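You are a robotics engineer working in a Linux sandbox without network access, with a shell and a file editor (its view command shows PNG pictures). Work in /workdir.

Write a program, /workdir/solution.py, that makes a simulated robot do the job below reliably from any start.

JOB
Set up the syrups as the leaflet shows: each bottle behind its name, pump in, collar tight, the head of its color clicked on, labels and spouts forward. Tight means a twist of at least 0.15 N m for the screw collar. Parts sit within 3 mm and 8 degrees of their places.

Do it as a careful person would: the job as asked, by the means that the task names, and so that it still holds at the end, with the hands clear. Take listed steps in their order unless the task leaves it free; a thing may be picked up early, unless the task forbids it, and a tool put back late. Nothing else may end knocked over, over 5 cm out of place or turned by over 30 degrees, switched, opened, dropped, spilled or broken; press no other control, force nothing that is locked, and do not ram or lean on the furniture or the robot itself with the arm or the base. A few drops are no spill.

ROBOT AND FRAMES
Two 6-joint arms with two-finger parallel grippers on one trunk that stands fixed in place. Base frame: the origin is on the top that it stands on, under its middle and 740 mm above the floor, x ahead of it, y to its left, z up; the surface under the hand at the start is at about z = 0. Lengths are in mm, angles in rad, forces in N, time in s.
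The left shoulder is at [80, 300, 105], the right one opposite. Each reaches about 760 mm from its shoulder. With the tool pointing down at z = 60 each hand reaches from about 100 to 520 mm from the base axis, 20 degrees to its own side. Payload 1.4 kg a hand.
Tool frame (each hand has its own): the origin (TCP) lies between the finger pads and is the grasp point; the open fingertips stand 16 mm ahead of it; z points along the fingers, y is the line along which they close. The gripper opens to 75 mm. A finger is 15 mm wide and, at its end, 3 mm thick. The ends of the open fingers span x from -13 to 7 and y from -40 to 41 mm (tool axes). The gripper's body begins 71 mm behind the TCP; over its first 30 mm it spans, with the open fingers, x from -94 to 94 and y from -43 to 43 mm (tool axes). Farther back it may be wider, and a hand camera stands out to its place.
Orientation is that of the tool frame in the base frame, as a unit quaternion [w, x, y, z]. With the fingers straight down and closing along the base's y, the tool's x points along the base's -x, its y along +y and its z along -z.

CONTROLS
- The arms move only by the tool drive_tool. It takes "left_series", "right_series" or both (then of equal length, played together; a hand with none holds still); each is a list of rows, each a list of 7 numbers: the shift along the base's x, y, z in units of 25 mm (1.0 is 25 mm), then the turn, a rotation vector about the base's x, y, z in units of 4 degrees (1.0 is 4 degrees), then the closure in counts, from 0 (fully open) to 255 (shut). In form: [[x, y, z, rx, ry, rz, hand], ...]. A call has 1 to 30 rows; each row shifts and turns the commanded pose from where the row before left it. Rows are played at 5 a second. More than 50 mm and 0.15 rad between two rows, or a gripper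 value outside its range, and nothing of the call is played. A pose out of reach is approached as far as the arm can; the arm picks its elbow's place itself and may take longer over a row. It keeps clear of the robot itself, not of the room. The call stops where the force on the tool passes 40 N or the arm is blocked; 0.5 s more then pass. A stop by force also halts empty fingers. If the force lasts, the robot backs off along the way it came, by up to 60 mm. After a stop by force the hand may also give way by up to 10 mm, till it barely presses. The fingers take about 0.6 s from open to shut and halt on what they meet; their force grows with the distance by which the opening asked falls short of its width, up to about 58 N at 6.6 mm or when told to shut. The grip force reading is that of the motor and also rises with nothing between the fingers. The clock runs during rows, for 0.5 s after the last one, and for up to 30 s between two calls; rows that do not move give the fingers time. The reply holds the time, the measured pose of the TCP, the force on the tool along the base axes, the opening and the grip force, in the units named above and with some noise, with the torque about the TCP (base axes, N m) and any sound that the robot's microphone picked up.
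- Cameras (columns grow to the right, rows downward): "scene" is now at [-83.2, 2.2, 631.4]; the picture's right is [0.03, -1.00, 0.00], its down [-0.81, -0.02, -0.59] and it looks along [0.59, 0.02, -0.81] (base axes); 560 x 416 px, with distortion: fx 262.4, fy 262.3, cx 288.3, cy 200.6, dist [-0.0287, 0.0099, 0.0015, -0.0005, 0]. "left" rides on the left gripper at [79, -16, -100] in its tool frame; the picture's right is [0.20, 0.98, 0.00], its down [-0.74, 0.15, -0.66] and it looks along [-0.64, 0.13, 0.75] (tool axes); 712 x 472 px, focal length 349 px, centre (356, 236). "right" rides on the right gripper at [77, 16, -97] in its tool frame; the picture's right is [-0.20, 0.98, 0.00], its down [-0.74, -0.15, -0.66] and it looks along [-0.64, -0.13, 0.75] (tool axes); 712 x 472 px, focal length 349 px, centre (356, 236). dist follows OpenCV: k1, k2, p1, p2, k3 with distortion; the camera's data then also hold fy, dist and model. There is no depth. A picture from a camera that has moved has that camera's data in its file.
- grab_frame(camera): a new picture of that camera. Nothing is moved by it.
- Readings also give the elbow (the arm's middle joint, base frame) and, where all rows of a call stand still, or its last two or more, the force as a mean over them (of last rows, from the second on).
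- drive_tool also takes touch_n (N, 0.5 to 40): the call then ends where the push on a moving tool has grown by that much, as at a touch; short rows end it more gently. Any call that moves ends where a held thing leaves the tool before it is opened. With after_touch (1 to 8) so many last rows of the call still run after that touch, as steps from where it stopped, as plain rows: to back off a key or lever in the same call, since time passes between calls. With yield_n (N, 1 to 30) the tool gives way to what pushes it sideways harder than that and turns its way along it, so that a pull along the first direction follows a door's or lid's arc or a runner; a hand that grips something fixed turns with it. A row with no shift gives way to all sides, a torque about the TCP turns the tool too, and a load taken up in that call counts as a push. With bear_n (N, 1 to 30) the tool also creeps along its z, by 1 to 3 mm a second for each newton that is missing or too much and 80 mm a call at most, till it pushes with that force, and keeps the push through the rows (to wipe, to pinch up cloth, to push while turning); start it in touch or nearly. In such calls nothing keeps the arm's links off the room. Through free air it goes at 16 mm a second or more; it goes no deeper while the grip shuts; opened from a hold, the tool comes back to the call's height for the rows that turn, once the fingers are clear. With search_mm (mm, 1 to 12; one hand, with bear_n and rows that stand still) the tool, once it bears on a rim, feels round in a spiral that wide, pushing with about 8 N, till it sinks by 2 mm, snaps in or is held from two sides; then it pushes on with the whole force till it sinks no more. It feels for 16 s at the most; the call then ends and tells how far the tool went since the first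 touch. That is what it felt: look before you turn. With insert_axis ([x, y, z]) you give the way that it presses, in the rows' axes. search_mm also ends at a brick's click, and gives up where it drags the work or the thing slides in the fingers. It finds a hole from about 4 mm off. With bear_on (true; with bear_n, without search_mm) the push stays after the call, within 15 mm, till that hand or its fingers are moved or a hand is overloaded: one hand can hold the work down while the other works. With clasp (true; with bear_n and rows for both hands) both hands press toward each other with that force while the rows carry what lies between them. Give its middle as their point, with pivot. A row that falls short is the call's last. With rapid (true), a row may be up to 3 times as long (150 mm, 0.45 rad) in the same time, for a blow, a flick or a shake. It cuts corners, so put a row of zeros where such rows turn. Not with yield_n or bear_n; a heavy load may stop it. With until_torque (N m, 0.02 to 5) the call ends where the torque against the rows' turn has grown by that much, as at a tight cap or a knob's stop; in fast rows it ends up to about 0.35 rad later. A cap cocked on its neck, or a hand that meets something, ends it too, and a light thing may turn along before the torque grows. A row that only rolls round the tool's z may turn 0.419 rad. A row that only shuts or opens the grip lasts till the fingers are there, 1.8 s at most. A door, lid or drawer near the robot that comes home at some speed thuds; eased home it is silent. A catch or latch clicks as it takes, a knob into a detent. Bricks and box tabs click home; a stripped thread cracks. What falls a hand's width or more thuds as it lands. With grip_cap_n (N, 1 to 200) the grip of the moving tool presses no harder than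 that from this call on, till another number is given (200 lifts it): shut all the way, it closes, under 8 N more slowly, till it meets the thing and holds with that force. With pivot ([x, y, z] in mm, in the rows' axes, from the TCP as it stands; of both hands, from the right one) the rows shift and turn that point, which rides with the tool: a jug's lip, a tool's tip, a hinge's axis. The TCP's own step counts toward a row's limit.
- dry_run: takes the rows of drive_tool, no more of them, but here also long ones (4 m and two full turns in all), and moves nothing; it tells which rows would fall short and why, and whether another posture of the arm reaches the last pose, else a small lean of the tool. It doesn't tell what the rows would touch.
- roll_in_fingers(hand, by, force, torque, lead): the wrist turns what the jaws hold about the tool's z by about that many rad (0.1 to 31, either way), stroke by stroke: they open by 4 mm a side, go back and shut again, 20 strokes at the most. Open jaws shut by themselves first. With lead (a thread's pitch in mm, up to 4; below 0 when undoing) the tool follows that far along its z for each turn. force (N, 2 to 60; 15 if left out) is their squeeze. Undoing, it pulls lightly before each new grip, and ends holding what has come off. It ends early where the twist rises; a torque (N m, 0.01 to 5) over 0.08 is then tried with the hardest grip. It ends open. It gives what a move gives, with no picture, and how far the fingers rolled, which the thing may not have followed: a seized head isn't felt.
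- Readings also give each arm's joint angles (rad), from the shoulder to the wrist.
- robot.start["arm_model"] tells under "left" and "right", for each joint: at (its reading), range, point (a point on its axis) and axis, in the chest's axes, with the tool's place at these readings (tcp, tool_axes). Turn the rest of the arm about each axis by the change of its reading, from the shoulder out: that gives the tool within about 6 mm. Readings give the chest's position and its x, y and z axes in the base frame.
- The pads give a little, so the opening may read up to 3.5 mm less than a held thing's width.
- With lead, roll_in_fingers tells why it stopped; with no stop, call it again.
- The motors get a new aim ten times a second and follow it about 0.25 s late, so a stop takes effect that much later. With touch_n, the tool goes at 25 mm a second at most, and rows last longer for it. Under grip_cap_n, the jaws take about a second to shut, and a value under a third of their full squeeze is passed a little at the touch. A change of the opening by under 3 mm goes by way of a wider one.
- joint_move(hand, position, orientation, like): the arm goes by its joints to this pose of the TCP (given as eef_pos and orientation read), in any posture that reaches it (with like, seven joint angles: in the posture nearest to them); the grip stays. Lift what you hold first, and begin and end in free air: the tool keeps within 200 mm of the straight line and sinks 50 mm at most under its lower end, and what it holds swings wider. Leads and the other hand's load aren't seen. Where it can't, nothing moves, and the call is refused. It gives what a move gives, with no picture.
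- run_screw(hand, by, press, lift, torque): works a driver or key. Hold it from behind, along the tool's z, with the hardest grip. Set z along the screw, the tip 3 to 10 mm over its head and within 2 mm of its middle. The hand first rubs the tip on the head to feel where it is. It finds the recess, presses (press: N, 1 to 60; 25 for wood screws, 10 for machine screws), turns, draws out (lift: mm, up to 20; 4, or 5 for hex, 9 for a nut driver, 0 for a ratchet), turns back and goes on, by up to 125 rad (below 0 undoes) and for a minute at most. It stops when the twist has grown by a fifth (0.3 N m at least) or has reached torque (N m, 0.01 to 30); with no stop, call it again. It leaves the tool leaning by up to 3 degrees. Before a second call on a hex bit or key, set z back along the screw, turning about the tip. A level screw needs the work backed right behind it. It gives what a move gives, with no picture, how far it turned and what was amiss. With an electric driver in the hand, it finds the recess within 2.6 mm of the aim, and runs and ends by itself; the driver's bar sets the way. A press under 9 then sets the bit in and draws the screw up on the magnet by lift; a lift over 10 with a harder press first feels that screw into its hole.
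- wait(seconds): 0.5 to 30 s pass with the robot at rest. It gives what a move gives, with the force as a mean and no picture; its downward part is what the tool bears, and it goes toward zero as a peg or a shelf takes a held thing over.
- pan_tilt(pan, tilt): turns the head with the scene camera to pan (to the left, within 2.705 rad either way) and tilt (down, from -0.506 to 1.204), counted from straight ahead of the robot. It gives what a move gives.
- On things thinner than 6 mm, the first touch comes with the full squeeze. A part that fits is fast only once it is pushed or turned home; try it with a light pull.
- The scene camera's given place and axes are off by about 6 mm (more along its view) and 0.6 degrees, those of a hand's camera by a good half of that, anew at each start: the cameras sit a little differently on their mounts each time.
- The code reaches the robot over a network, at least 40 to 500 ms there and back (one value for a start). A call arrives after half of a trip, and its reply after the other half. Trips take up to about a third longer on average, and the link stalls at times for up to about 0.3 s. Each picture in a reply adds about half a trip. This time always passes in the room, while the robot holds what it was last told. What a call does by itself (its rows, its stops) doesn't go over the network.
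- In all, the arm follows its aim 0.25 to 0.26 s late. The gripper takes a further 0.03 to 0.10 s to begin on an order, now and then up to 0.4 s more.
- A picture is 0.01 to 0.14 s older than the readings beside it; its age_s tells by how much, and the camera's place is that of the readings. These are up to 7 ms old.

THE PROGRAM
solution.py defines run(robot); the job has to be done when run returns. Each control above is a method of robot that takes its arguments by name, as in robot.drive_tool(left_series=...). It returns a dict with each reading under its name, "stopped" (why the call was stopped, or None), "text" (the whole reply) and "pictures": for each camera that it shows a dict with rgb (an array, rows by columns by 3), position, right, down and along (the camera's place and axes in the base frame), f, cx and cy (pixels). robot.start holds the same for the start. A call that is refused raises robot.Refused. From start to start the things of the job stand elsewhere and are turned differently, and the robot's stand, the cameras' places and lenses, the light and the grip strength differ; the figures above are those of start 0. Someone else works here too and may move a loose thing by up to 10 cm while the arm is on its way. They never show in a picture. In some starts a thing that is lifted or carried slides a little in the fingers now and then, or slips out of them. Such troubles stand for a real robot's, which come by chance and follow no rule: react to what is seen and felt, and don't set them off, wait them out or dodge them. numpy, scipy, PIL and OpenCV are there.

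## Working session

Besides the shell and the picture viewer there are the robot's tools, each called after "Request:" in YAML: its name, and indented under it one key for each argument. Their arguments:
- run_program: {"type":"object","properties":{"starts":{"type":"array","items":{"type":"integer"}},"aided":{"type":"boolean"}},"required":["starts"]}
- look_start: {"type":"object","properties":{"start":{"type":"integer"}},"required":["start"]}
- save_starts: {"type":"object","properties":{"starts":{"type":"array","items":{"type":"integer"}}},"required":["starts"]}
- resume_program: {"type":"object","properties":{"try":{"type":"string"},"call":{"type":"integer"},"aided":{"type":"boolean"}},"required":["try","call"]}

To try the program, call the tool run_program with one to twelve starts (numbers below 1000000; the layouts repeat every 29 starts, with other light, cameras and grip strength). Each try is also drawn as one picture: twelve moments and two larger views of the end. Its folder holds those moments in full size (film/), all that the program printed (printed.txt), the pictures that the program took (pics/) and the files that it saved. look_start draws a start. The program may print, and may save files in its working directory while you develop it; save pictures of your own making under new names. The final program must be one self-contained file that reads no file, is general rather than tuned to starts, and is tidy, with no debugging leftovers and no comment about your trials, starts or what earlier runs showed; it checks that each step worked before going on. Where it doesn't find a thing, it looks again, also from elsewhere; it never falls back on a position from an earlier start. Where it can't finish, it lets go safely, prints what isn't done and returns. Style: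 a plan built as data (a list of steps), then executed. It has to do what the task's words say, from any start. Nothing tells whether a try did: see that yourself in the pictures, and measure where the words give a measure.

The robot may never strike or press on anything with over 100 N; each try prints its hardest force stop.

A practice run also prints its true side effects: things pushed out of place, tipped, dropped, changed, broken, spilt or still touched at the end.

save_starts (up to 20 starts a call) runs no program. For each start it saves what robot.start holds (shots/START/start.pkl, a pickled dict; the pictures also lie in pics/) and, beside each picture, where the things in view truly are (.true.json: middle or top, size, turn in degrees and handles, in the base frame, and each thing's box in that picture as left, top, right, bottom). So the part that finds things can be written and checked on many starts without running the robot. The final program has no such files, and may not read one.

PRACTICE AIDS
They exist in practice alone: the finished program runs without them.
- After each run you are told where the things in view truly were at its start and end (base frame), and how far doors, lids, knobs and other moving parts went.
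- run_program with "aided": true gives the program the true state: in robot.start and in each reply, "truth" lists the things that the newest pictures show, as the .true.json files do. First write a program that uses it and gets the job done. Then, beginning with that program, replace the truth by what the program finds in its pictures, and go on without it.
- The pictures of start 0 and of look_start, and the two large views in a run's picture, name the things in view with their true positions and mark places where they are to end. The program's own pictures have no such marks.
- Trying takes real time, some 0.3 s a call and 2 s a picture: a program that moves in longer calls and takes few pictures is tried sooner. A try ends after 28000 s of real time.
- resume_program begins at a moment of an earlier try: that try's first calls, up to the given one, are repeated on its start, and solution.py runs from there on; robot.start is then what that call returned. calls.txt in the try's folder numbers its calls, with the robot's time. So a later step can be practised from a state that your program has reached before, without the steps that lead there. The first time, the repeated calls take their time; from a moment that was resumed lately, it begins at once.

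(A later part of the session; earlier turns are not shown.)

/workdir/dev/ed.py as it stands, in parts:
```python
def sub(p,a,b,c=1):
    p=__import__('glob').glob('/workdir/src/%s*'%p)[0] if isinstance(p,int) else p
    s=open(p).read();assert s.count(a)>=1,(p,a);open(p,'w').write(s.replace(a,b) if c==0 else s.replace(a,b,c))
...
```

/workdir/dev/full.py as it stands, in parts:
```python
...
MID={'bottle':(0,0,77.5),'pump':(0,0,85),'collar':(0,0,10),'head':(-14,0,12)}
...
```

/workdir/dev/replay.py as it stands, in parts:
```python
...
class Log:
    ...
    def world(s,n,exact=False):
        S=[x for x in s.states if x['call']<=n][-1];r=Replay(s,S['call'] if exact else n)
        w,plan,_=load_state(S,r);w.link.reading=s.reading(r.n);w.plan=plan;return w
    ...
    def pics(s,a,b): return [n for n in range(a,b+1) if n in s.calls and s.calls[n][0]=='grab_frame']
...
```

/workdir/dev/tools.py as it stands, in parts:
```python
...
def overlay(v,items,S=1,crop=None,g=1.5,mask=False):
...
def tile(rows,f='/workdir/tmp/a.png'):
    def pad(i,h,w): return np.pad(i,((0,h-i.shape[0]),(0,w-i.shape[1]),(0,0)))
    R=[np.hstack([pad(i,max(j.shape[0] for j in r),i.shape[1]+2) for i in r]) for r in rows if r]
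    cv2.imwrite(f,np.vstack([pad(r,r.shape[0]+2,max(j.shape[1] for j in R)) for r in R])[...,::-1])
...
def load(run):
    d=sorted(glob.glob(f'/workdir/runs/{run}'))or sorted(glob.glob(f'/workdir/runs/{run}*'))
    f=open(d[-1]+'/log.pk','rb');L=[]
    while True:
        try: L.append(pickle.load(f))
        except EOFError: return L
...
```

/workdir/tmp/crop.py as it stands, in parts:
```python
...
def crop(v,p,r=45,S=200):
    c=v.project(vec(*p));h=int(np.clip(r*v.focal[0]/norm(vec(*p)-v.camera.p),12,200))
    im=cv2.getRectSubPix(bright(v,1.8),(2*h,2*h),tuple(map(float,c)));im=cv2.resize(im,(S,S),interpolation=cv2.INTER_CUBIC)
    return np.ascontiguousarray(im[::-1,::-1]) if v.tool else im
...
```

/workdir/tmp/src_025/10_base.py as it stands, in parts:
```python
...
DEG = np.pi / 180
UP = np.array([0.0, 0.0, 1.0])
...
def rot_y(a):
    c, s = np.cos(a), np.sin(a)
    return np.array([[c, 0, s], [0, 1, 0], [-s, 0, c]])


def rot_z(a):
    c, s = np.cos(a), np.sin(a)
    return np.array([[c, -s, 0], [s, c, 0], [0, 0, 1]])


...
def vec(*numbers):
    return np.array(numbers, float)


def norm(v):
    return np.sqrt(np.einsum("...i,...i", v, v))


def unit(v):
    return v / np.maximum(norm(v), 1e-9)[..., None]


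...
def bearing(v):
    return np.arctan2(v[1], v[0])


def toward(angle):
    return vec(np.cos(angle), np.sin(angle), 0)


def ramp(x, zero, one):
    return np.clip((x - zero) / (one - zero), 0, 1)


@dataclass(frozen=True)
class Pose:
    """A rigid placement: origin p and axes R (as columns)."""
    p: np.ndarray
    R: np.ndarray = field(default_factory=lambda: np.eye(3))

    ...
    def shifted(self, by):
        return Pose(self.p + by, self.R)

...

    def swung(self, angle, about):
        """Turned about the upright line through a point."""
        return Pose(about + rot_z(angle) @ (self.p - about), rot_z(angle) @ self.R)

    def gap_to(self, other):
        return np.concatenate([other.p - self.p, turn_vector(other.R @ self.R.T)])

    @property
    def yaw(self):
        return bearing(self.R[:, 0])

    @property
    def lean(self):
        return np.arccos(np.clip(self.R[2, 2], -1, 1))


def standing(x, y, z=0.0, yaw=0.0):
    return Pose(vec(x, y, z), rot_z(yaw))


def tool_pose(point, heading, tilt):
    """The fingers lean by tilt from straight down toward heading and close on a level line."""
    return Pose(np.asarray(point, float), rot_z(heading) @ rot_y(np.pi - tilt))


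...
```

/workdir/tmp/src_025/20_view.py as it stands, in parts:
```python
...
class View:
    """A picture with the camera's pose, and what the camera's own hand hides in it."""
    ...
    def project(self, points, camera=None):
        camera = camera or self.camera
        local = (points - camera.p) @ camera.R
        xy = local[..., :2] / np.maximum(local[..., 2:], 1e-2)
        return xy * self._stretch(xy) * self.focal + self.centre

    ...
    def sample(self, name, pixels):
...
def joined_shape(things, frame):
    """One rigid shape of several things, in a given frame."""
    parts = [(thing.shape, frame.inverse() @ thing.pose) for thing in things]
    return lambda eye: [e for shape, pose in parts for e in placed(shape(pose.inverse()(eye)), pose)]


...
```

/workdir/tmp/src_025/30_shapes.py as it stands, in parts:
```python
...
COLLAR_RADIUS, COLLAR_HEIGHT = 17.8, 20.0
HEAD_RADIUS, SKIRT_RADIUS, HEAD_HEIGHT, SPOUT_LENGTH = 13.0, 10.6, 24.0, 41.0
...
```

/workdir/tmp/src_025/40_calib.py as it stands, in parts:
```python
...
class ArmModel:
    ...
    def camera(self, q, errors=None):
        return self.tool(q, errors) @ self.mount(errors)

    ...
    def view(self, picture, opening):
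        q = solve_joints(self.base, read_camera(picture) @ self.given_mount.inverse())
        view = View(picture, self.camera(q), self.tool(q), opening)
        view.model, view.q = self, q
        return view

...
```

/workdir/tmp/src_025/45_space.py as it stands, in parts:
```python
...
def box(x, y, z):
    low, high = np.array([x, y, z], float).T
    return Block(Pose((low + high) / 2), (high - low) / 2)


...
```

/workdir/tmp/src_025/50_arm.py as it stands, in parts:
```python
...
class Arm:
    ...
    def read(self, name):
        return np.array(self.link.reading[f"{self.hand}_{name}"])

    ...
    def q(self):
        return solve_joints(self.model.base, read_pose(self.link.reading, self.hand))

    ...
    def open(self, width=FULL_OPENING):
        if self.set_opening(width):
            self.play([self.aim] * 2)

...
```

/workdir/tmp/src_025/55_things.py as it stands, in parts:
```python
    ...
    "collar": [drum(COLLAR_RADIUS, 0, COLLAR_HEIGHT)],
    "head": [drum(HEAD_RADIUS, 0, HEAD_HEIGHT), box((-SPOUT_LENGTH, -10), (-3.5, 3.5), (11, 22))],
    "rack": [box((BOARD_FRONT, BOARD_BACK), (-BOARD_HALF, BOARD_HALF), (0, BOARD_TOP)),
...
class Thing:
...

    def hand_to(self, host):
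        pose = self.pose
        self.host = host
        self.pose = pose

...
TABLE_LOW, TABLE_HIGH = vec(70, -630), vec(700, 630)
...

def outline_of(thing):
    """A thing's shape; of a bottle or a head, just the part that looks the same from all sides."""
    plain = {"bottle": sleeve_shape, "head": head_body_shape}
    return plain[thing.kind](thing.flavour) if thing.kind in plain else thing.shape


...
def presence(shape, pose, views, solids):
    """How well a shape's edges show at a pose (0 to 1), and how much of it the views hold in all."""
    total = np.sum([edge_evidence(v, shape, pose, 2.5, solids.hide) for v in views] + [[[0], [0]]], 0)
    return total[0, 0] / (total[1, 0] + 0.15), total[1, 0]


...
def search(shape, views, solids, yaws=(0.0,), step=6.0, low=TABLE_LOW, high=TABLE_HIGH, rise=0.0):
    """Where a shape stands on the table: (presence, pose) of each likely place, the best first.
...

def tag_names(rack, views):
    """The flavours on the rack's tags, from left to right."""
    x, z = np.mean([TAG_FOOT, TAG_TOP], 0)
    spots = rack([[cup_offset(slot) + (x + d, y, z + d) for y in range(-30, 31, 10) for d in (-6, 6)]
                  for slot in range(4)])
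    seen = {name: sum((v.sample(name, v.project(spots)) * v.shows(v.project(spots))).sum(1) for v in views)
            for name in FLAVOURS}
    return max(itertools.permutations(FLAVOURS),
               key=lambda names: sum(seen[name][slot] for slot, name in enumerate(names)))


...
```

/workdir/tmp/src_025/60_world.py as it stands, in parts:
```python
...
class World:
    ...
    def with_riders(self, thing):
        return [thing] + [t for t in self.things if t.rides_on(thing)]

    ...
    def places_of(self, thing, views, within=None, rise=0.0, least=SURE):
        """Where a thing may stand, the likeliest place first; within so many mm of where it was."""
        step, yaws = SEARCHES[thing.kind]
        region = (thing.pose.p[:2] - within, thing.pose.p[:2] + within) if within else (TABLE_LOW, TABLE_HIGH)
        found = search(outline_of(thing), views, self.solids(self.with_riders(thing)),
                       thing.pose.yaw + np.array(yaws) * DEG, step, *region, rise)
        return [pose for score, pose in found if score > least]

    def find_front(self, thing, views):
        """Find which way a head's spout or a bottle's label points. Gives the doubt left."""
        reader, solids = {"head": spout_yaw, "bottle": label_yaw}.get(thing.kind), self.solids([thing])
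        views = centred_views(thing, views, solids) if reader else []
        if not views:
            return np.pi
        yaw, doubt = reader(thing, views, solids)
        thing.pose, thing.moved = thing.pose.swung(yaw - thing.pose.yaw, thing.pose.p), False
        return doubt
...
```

```bash
cd /workdir; cat > tmp/c4.py <<'E'
exec(open('/workdir/tmp/crop.py').read().split("if __name__")[0])
D=pickle.load(open('/workdir/tmp/collars.pk','rb'))
def V(d):
    v=View.__new__(View);v.__dict__.update(d);v.camera=Pose(*v.camera);v.tool=Pose(*v.tool);return v
def ring_contrast(view,face,radius):
    around=np.array([toward(a) for a in np.arange(0,360,10)*DEG])
    middles=np.mgrid[-1.5:1.6:.75,-1.5:1.6:.75,:1].reshape(3,-1).T
    inner,outer=(view.sample('smooth',view.project(face(middles[:,None]+r*around))) for r in (radius-1.2,radius+1.2))
    return np.percentile(norm(inner-outer)/(norm(outer)+10),30,axis=1).max()
for run,n,d,p in D[::2]:
    v=V(d);face=standing(*p).shifted(20*UP);e=v.camera.p-face.p
    print(run[9:],n,'d%.0f el%.0f'%(norm(e),np.arcsin(unit(e)[2])/DEG),np.array([ring_contrast(v,face,r)*100 for r in (5,6,7,7.5,8,9,11,13,14,14.5,15,15.5)]).round().astype(int))
E
python tmp/c4.py 2>&1 | head -70
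```

```text
116 508 d179 el31 [11 31 63 63 57 19  4  4  5  7 15 37]
116 554 d179 el32 [12 30 62 63 57 17  3  3  5  6 11 17]
116 598 d180 el23 [11 31 57 56 46 15  3  4  7 10 15 19]
116 643 d178 el15 [52 70 63 56 46 15  3  3  7 10 16 22]
117 524 d170 el32 [ 8 37 71 70 64 19  3  3  3  6 10 34]
117 571 d173 el32 [11 36 67 68 60 17  4  4  6  6 14 31]
117 613 d171 el25 [11 53 74 71 62 17  3  4  7  9 16 35]
117 657 d172 el16 [25 53 65 61 52 22  4  6  9 14 28 44]
118 490 d173 el31 [11 41 63 62 55 18  3  4  5  9 15 32]
118 538 d173 el23 [13 43 59 57 50 17  2  2  3  5  7 15]
118 579 d182 el23 [18 50 67 64 52 17  4  4  6  9 18 33]
118 628 d182 el24 [16 52 69 66 57 17  4  5  7 10 14 26]
120 556 d181 el32 [10 37 62 63 54 16  2  2  4  6 13 27]
120 599 d183 el32 [26 37 54 48 36 13  3  3  5  7 13 30]
120 620 d180 el31 [ 9  8  7  7  6  5  6 15 27 35 45 50]
120 737 d181 el30 [ 7  5  5  5  5  5  6 11 20 26 34 43]
120 847 d181 el30 [ 6  5  5  5  5  5  5 10 20 29 34 43]
120 958 d181 el30 [ 5  7  5  5  6  5  6 12 21 27 37 42]
120 1066 d178 el31 [ 6  6  5  5  5  5  6 11 22 33 41 47]
120 1180 d180 el23 [ 6  5  5  5  4  5  8 20 32 38 38 41]
120 1294 d181 el22 [ 6  5  4  5  5  5  7 20 33 37 40 41]
120 1407 d182 el23 [ 6  5  6  6  6  5  6 18 33 37 39 40]
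120 1525 d182 el22 [ 6  5  5  5  6  5  7 21 32 37 37 42]
120 1638 d181 el22 [ 5  5  6  5  5  5  7 19 34 36 37 44]
120 1753 d182 el30 [ 5  5  5  5  5  5  5 12 25 29 39 43]
120 1871 d184 el23 [ 4  5  4  5  5  7  7 18 45 54 58 58]
120 1996 d185 el23 [ 4  5  4  5  5  6  8 21 46 53 57 58]
120 2125 d183 el23 [ 3  4  4  4  5  6  6 18 42 54 56 61]
126 504 d169 el24 [18 51 71 68 58 17  3  3  5 11 21 31]
126 547 d170 el25 [10 52 75 72 63 17  2  3  4  7 13 26]
126 588 d170 el17 [24 48 62 56 43 16  3  4  7 13 30 42]
126 636 d171 el33 [11 34 74 76 68 18  3  3  5  6 10 23]
129 493 d173 el24 [14 48 71 69 60 16  2  3  4  6 20 37]
129 535 d172 el24 [12 52 69 67 58 16  2  3  6  6 11 19]
129 579 d172 el16 [34 57 63 57 49 18  3  4  9 18 29 38]
129 621 d173 el48 [31 35 52 51 47  9  3  3  4  4  6 12]
129 654 d177 el25 [22 30 40 37 30 13  3  3  6  9 17 35]
130 525 d189 el31 [13 43 70 70 61 13  2  3  4  6 10 21]
130 566 d188 el31 [ 9 28 56 58 49 12  3  4  5  9 12 23]
130 634 d187 el23 [24 62 74 69 54 13  2  2  4  5 10 19]
130 677 d187 el16 [30 56 62 61 50 18  3  3  3  5 11 16]
133 581 d175 el32 [10 37 69 69 58 14  3  4  5  7 15 24]
133 626 d177 el31 [13 45 69 70 60 18  2  3  4  6 10 16]
133 667 d176 el32 [14 36 63 60 48 13  3  3  5  8 12 23]
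133 711 d175 el32 [19 32 51 50 43 12  3  4  4  6  9 18]
134 506 d184 el25 [17 50 65 63 53 18  3  3  6 10 17 28]
134 556 d184 el25 [25 56 65 60 48 19  3  3  8 12 25 35]
134 600 d183 el25 [21 53 62 59 47 16  3  3  7 13 23 31]
134 668 d185 el17 [54 64 58 50 42 18  4  6  8 14 24 32]
139 501 d176 el24 [18 56 68 63 53 18  3  3  6 12 18 32]
139 542 d177 el24 [27 59 70 61 47 12  2  3  5 10 18 22]
139 586 d179 el24 [18 46 64 61 53 21  2  3  5  7 10 18]
139 632 d181 el23 [26 62 68 62 51 16  3  5  6 10 22 33]
141 512 d169 el24 [23 61 72 69 57 16  2  3  5  8 17 36]
141 556 d170 el24 [19 59 71 66 52 11  3  4  6  7 10 15]
141 602 d171 el17 [35 58 63 57 48 21  2  4  8 14 20 36]
141 646 d187 el14 [34 51 55 52 45 23  6  6  9 12 21 31]
144 490 d180 el24 [28 53 61 58 48 19  3  3  7 13 23 26]
144 533 d181 el24 [19 52 61 56 47 19  4  4  7 12 27 29]
144 579 d183 el16 [44 54 53 45 40 21  3  8 17 22 29 35]
144 623 d175 el17 [51 62 57 49 42 16  4  4 10 16 24 30]
```

```bash
cd /workdir; cat dev/ed.py; cat > tmp/e1.py <<'E'
exec(open('/workdir/dev/ed.py').read())
import re
def rep(f,a,b):
    p='/workdir/src/'+f;s=open(p).read();assert s.count(a)==1,(f,a,s.count(a));open(p,'w').write(s.replace(a,b))
rep('10_base.py','''def tool_pose(point''','''def leaning(middle, height, lean, roll=0):
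    """Rolled about z and leaning toward x (degrees), with z = middle at a height over the origin."""
    return Pose(height * UP, rot_y(lean * DEG) @ rot_z(roll * DEG)) @ Pose(-middle * UP)


def tool_pose(point''')
rep('55_things.py','''box((-SPOUT_LENGTH, -10), (-3.5, 3.5), (11, 22))],''','''box((-SPOUT_LENGTH, -10), (-3.5, 3.5), (15, 22)),
             box((-SPOUT_LENGTH, -33), (-3.5, 3.5), (11, 15))],''')
rep('55_things.py','''}


@dataclass(frozen=True)
class Site:''','''}
TOPPLED = {"pump": [leaning(100, 11, 85.4)], "collar": [leaning(10, COLLAR_RADIUS, 90)],
           "head": [leaning(12, 12, 180), leaning(12, 11.6, 85, 103), leaning(12, 11.6, 85, -103)]}


@dataclass(frozen=True)
class Site:''')
rep('55_things.py','''    def hand_to(self, host):''','''    @property
    def toppled(self):
        return self.host is None and self.pose.lean > 45 * DEG

    def hand_to(self, host):''')
rep('55_things.py','''def tag_names(''','''def right_way_round(collar, pose, views):
    """A pose in which a collar shows, end for end if need be: its top has a small hole, its foot a wide one."""
    middles = 0.75 * np.mgrid[-2:3, -2:3, :1].reshape(3, -1, 1).T
    around = np.array([[toward(a)] for a in np.arange(0, 360, 10) * DEG])

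    def ring(view, height, radius):
        inner, outer = (view.sample("smooth", view.project(pose(middles + height * UP + r * around)))
                        for r in (radius - 1.2, radius + 1.2))
        return np.percentile(norm(inner - outer) / (norm(outer) + 10), 30, axis=0).max()

    votes = 0.08 * pose.R[:, 2] @ collar.pose.R[:, 2]
    for view in views:
        end = unit(view.camera.p - pose(10 * UP)) @ pose.R[:, 2]
        if view.tool and 0.25 < abs(end) < 0.93:
            height = COLLAR_HEIGHT * (end > 0)
            votes += np.sign(end) * (ring(view, height, 7.2) - ring(view, height, 14.2))
    return pose if votes >= 0 else pose @ leaning(10, 10, 180)


def tag_names(''')
rep('60_world.py','''        region = (thing.pose.p[:2] - within, thing.pose.p[:2] + within) if within else (TABLE_LOW, TABLE_HIGH)
        found = search(outline_of(thing), views, self.solids(self.with_riders(thing)),
                       thing.pose.yaw + np.array(yaws) * DEG, step, *region, rise)
        return [pose for score, pose in found if score > least]
''','''        found = search(outline_of(thing), views, self.solids(self.with_riders(thing)),
                       thing.pose.yaw + np.array(yaws) * DEG, step, *region_round(thing, within), rise)
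        return [pose for score, pose in found if score > least]

    def toppled_places(self, thing, views, within):
        """For each way that a thing may lie toppled: how well it shows so at best, and where."""
        yaws, solids = np.arange(0, 360, 4 if thing.kind == "pump" else 10) * DEG, self.solids([thing])
        for rest in TOPPLED.get(thing.kind, ()):
            shape = joined_shape([SimpleNamespace(shape=thing.shape, pose=rest)], standing(0, 0))
            for score, pose in search(shape, views, solids, yaws, 5, *region_round(thing, within))[:1]:
                yield score, pose @ rest
''')
rep('55_things.py','''def outline_of(thing):''','''def region_round(thing, within):
    return (thing.pose.p[:2] - within, thing.pose.p[:2] + within) if within else (TABLE_LOW, TABLE_HIGH)


def outline_of(thing):''')
E
python tmp/e1.py; grep -h -A3 "^DROP" runs/024_start*/out.txt | grep -v aim | cut -c1-130 | head -70
```

```text
def sub(p,a,b,c=1):
    p=__import__('glob').glob('/workdir/src/%s*'%p)[0] if isinstance(p,int) else p
    s=open(p).read();assert s.count(a)>=1,(p,a);open(p,'w').write(s.replace(a,b) if c==0 else s.replace(a,b,c))
def span(p,a,b,new):
    p=__import__('glob').glob('/workdir/src/%s*'%p)[0] if isinstance(p,int) else p
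    s=open(p).read();i=s.index(a);j=s.index(b,i) if b else len(s);open(p,'w').write(s[:i]+new+s[j:])
DROP lavender head 20 [err [-15.9   6.4   0. ] tilt 0.0/0.0 yaw -112/-111]
    384 hunt lavender head [243.  66.   0.]
--
DROP raspberry head 35 [err [-16.4   6.6   0. ] tilt 0.0/0.0 yaw -81/-81]
    404 hunt raspberry head [258. 140.   0.]
--
DROP lemon head 50 [err [-13.    3.9   0. ] tilt 0.0/0.0 yaw -46/-46]
    425 hunt lemon head [236. -46.   0.]
--
DROP collar 35 [err [-14.4   4.9   0. ] tilt 0.0/0.0 yaw 0/-34]
    443 hunt collar [ 237. -452.    0.]
--
DROP collar 55 [err [-14.7   6.2   0. ] tilt 0.0/0.0 yaw 0/26]
    463 hunt collar [ 326. -254.    0.]
--
DROP lavender head 20 [err [-2.6 -6.9  0. ] tilt 0.0/0.0 yaw 41/41]
    412 hunt lavender head [244.  -5.   0.]
--
DROP raspberry head 35 [err [-0.9 -6.2  0. ] tilt 0.0/0.0 yaw -173/-171]
    432 hunt raspberry head [243. 105.   0.]
--
DROP lemon head 50 [err [-2.1 -6.7  0. ] tilt 0.0/0.0 yaw -11/-12]
    451 hunt lemon head [ 253. -129.    0.]
--
DROP collar 35 [err [-2.8 -5.6  0. ] tilt 0.0/0.0 yaw 0/-121]
    469 hunt collar [ 377. -249.    0.]
--
DROP collar 55 [err [-4.3 -7.8  0. ] tilt 0.0/0.0 yaw 0/13]
    488 hunt collar [ 400. -328.    0.]
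--
DROP lavender head 20 [err [0.3 0.1 0. ] tilt 0.0/0.0 yaw -36/-37]
    369 hunt lavender head [224.  26.   0.]
--
DROP mint head 35 [err [ 2.5 -0.7  0. ] tilt 0.0/0.0 yaw 26/26]
    387 hunt mint head [ 200. -166.    0.]
--
DROP collar 35 [err [ 2.6 -0.4  0. ] tilt 0.0/0.0 yaw 0/31]
    410 hunt collar [ 306. -335.    0.]
--
DROP collar 55 [err [ 2.8 -1.   0. ] tilt 0.0/0.0 yaw 0/-35]
    428 hunt collar [ 239. -285.    0.]
--
DROP lavender head 20 [err [-7.5 -1.2  0. ] tilt 0.0/0.0 yaw 5/5]
    355 hunt lavender head [164.  80.   0.]
--
DROP raspberry head 35 [err [-8.5 -0.6  0. ] tilt 0.0/0.0 yaw -35/-35]
    373 hunt raspberry head [163. 177.   0.]
--
DROP lemon head 50 [err [-7.4 -2.1  0. ] tilt 0.0/0.0 yaw -9/-10]
    392 hunt lemon head [136.  11.   0.]
--
DROP collar 35 [err [-9.4 -2.8  0. ] tilt 0.0/0.0 yaw 0/17]
    410 hunt collar [ 224. -303.    0.]
--
DROP collar 55 [err [-8.3 -3.2  0. ] tilt 0.0/0.0 yaw 0/92]
    428 hunt collar [ 322. -285.    0.]
```

```bash
cd /workdir; cat > tmp/tp.py <<'E'
exec(open('/workdir/tmp/crop.py').read().split("if __name__")[0])
rows=[]
for run in sys.argv[2:]:
    L=Log(run)
    for l in open(f'/workdir/runs/{run}/out.txt'):
        m=re.match(r'\s+(\d+) hunt (.*) \[(.*)\]',l)
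        if not m or 'bottle' in m[2]: continue
        n=int(m[1]);p=np.array(m[3].split(),float);w=L.world(n)
        C=[t for t in w.things if str(t)==m[2]]
        if not C: continue
        t=min(C,key=lambda t:norm(t.pose.p-p));t.site=Site(None,standing(*p))
        V=[L.view(w,k) for k in L.pics(n+1,n+60)[:4]];t0=time.time();S=w.solids([t])
        up=[(presence(outline_of(t),q,V,S)[0],q) for q in (w.places_of(t,V,160,least=.1) if t.kind!='pump' else [])][:1]
        tp=list(w.toppled_places(t,V,160))
        U=[u for v in V for u in (v.truth or []) if u['name'].endswith(t.kind)]
        b=max(up+tp,key=lambda e:e[0],default=None)
        u=min(U,key=lambda u:norm(b[1](MID[t.kind])-u['centre'])) if U and b else {}
        print(run,n,t,'up',[(round(s,2),q.p.round()[:2].tolist()) for s,q in up],'top',[(round(float(s),2),round(q.lean/DEG),round(bearing(q.R[:,2])/DEG)) for s,q in tp],b and b[1](MID[t.kind]).round(),'| true',u.get('centre'),u.get('tilt'),'%.0fs'%(time.time()-t0),flush=True)
        if b and b[1].lean>1: rows.append([overlay(v,[(t.shape,b[1])],S=2 if t.kind!='pump' else 1,crop=(60,50) if t.kind!='pump' else (120,100)) for v in V[1:]])
if rows: tile([sum(rows[i:i+2],[]) for i in range(0,len(rows),2)],'/workdir/tmp/%s.png'%sys.argv[1])
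E
rm -f tmp/a.png tmp/b.png; (python tmp/tp.py a 024_start10 024_start18 024_start23 > tmp/tp1.txt 2>&1 &  python tmp/tp.py b 024_start62 023_start46 025_start120 > tmp/tp2.txt 2>&1; wait); cat tmp/tp1.txt tmp/tp2.txt | sed 's/np.float64//g' | cut -c1-220 | head -40
```

```text
024_start10 384 lavender head up [((0.48), [264.0, 42.0])] top [(0.38, 180, -10), (0.52, 85, 60), (0.74, 85, -99)] [274.  40.   8.] | true [289.0, 34.0, 9.0] 85 26s
024_start10 404 raspberry head up [((0.43), [297.0, 184.0])] top [(0.34, 180, 17), (0.41, 85, 97), (0.77, 85, -60)] [306. 189.   8.] | true [322.0, 182.0, 9.0] 85 28s
024_start10 425 lemon head up [((0.86), [233.0, -43.0])] top [(0.53, 180, 110), (0.37, 85, 23), (0.41, 85, 35)] [219. -43.  12.] | true [239.0, -40.0, 12.0] 0 23s
024_start10 443 collar up [((0.78), [238.0, -451.0])] top [(0.58, 90, 131)] [ 238. -451.   10.] | true [252.0, -456.0, 10.0] 0 7s
024_start10 463 collar up [((0.89), [332.0, -252.0])] top [(0.51, 90, 36)] [ 332. -252.   10.] | true [347.0, -259.0, 10.0] 0 8s
024_start18 412 lavender head up [((0.8), [247.0, -5.0])] top [(0.48, 180, 48), (0.33, 85, 173), (0.3, 85, 68)] [233.  -5.  12.] | true [238.0, -6.0, 12.0] 0 29s
024_start18 432 raspberry head up [((0.87), [241.0, 106.0])] top [(0.46, 180, 58), (0.42, 85, 69), (0.41, 85, -22)] [227. 106.  12.] | true [257.0, 115.0, 12.0] 0 26s
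024_start18 451 lemon head up [((0.38), [231.0, -157.0])] top [(0.36, 180, 131), (0.75, 85, -128), (0.52, 85, -134)] [ 221. -147.    8.] | true [224.0, -141.0, 9.0] 85 27s
024_start18 469 collar up [((0.74), [377.0, -250.0])] top [(0.5, 90, -171)] [ 377. -250.   10.] | true [380.0, -243.0, 10.0] 0 8s
024_start18 488 collar up [((0.79), [401.0, -328.0])] top [(0.44, 90, 44)] [ 401. -328.   10.] | true [404.0, -320.0, 10.0] 0 8s
024_start23 369 lavender head up [((0.89), [222.0, 25.0])] top [(0.53, 180, 148), (0.33, 85, -143), (0.32, 85, -147)] [208.  25.  12.] | true [212.0, 33.0, 12.0] 0 23s
024_start23 387 mint head up [((0.58), [223.0, -187.0])] top [(0.47, 180, -54), (0.62, 85, 22), (0.4, 85, -162)] [ 228. -200.    8.] | true [226.0, -200.0, 9.0] 85 26s
024_start23 410 collar up [((0.77), [305.0, -334.0])] top [(0.81, 90, -31)] [ 298. -330.   18.] | true [303.0, -333.0, 10.0] 0 6s
024_start23 428 collar up [((0.84), [236.0, -281.0])] top [(0.46, 90, -15)] [ 236. -281.   10.] | true [234.0, -281.0, 10.0] 0 7s
024_start62 355 lavender head up [((0.82), [164.0, 83.0])] top [(0.5, 180, -171), (0.5, 85, -92), (0.45, 85, 113)] [150.  83.  12.] | true [159.0, 85.0, 12.0] 0 27s
024_start62 373 raspberry head up [((0.83), [163.0, 179.0])] top [(0.56, 180, 146), (0.42, 85, 83), (0.43, 85, 68)] [149. 179.  12.] | true [161.0, 188.0, 12.0] 0 26s
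024_start62 392 lemon head up [((0.76), [134.0, -60.0])] top [(0.62, 180, -102), (0.49, 85, 98), (0.46, 85, -175)] [120. -60.  12.] | true [140.0, -73.0, 12.0] 180 24s
024_start62 410 collar up [((0.89), [224.0, -301.0])] top [(0.56, 90, 33)] [ 224. -301.   10.] | true [234.0, -300.0, 10.0] 0 7s
024_start62 428 collar up [((0.78), [321.0, -283.0])] top [(0.49, 90, -1)] [ 321. -283.   10.] | true [330.0, -282.0, 10.0] 0 7s
023_start46 412 pump up [] top [(0.67, 85, -91)] [ 267. -137.   10.] | true [206.0, -82.0, 10.0] 85 26s
025_start120 609 collar up [((0.87), [376.0, -110.0])] top [(0.76, 90, 90)] [ 376. -110.   10.] | true None None 7s
```

```bash
cd /workdir; cat > tmp/tp3.py <<'E'
exec(open('/workdir/tmp/crop.py').read().split("if __name__")[0])
rows=[]
for run,n,name,p,wi in (('023_start46',412,'pump',(240,-100,0),100),('024_start62',392,'lemon head',(134,-60,0),50),('024_start23',410,'collar',(305,-334,0),50)):
    L=Log(run);w=L.world(n);p=vec(*p)
    t=min([t for t in w.things if str(t)==name],key=lambda t:norm(t.pose.p-p)-1e3*(t.host in w.arms));t.site=Site(None,standing(*p))
    V=[L.view(w,k) for k in L.pics(n+1,n+60)[:4]];S=w.solids([t])
    s,q=list(w.toppled_places(t,V,wi))[0]
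    print(s,q.p,[np.round(presence(t.shape,q,[v],S),2) for v in V])
    k=name=='pump'
    rows.append([overlay(v,[(t.shape,q)],S=1.5 if k else 3,crop=(150,100) if k else (50,40)) for v in V[1:]])
tile(rows)
E
rm -f tmp/a.png; python tmp/tp3.py | head; grep -n -B8 -A6 "412 hunt" runs/023_start46/out.txt | cut -c1-150
```

```text
0.6376486337266486 [272.6  -13.63   2.98] [array([0., 0.]), array([0.63, 0.89]), array([0.56, 0.93]), array([0., 0.])]
0.6204786530185131 [132.55 -58.66  24.  ] [array([0., 0.]), array([0.47, 1.  ]), array([0.69, 1.  ]), array([0., 0.])]
0.7710287039694579 [ 306.49 -333.67   17.8 ] [array([0., 0.]), array([0., 0.]), array([0.77, 1.  ]), array([0., 0.])]
156-    402 hold pump [-1.   0.3 -0.5] [ 0.3  0.  -0. ] pres [[0.35, 0.76], [0.07, 0.4]] [err [-7.1  0.5 22.4] tilt 0.2/0.0 yaw 70/69]
157-Could not put a pump into the raspberry bottle: the raspberry bottle is not where it should be.
158-   # 404 ['heard: thud']
159-    405 hunt raspberry bottle [327. -53.  16.]
160-    407 aim left True dist 242 off 22 elev 10
161-    409 aim right True dist 310 off 1 elev 40
162-    412 front raspberry bottle 5.0 doubt 2 [err [-7.2 -3.7 -0.5] tilt 0.0/0.0 yaw 5/5]
163-    412 found raspberry bottle rack [327. -53.  16.] [err [-7.2 -3.7 -0.5] tilt 0.0/0.0 yaw 5/5]
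164:    412 hunt pump [325. -53. 182.]
165-    413 aim left True dist 241 off 22 elev 10
166-    414 aim right True dist 311 off 13 elev 25
167-Could not recover: the pump is nowhere to be seen.
168->> 473 t=750 cpu=159 wall=1742 put a pump into the lemon bottle
169-    474 close_on pump right [ 474. -522.  155.] h-27 t54
170-    477 confirm pump [ 1.9  1.5 -0.6] [0.  0.  0.8] [err [-4.2 -1.2 -0.6] tilt 0.0/0.0 yaw 4/3]
```

View /workdir/tmp/a.png

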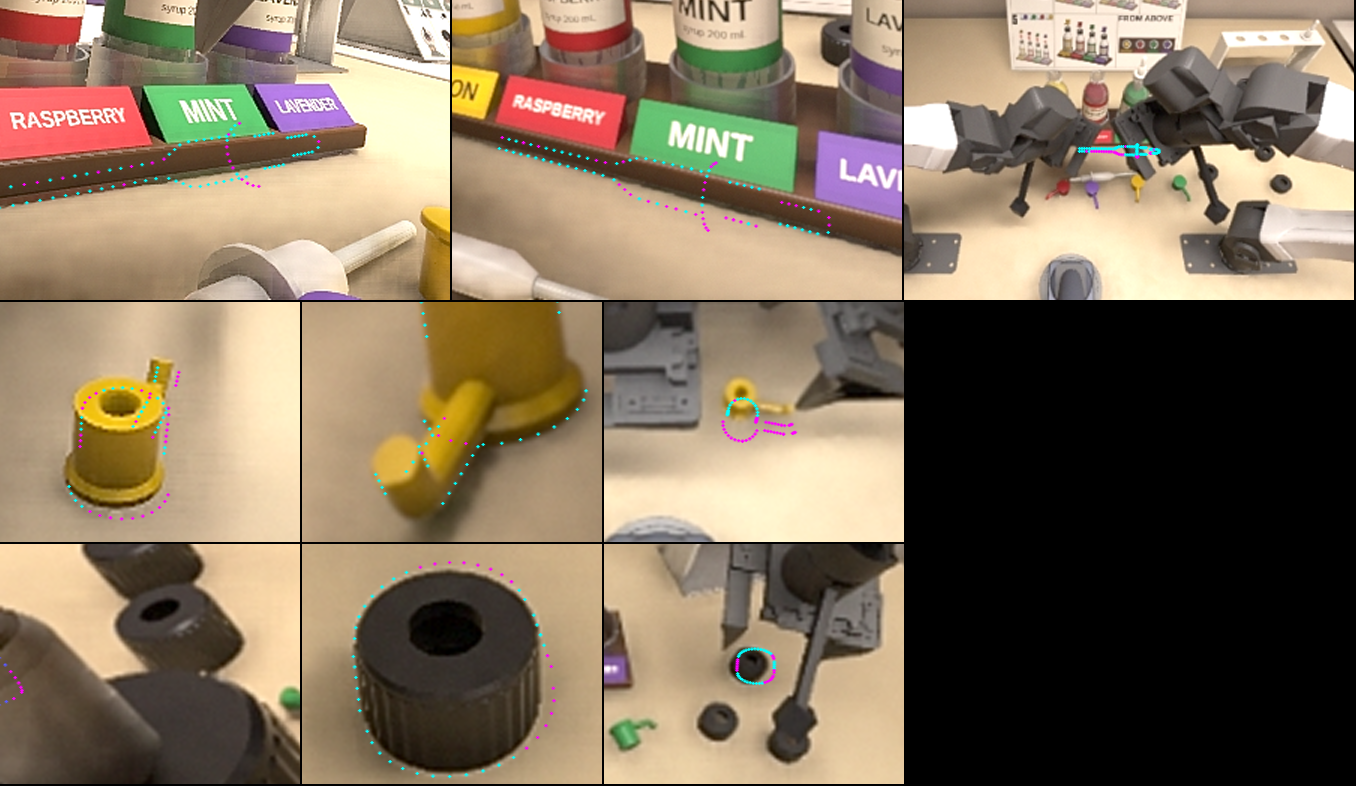

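```bash
cd /workdir; cat > tmp/tp4.py <<'E'
exec(open('/workdir/tmp/crop.py').read().split("if __name__")[0])
L=Log('023_start46');w=L.world(412);rows=[[],[]]
def pale(v):
    s=cv2.GaussianBlur(v.rgb.astype(np.float32),(0,0),.7);r,g,b=cv2.split(s);val=s.max(2);light=val/np.percentile(val[::4,::4],90)
    t=np.log((r+4)/(b+4));ref=np.percentile(t[::4,::4][light[::4,::4]>.5],70);print(v.n,v.cam,'ref %.2f'%ref,np.percentile(t[light>.5],[30,50,85]).round(2),end='; ')
    return ramp(ref-t,.08,.16)*ramp(light,.35,.55)
for n in (415,416,417,457):
    v=L.view(w,n);f=lambda im:cv2.resize(im[::-1,::-1] if v.tool else im,(340,226));rows[0].append(f(v.rgb));rows[1].append(f(np.dstack([(pale(v)*255).astype(np.uint8)]*3)))
rows+=[[],[]]
for run,n in (('025_start116',0),('025_start129',0),('025_start139',0),('025_start141',0)):
    L=Log(run);n=[int(l.split()[0]) for l in open(f'/workdir/runs/{run}/out.txt') if ' confirm pump' in l][0];w=L.world(n);v=L.view(w,n)
    f=lambda im:cv2.resize(im[::-1,::-1] if v.tool else im,(340,226));rows[2].append(f(v.rgb));rows[3].append(f(np.dstack([(pale(v)*255).astype(np.uint8)]*3)))
tile(rows)
E
rm -f tmp/a.png; python tmp/tp4.py | head
```

```text
415 left ref 0.43 [0.24 0.33 0.5 ]; 416 right ref 0.44 [0.26 0.36 0.46]; 417 scene ref 0.39 [0.3  0.34 0.43]; 457 right ref 0.40 [0.29 0.37 0.42]; 268 right ref 0.37 [0.3  0.35 0.39]; 248 right ref 0.44 [0.41 0.42 0.47]; 267 right ref 0.40 [0.36 0.39 0.42]; 264 right ref 0.41 [0.38 0.4  0.43]; 
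```

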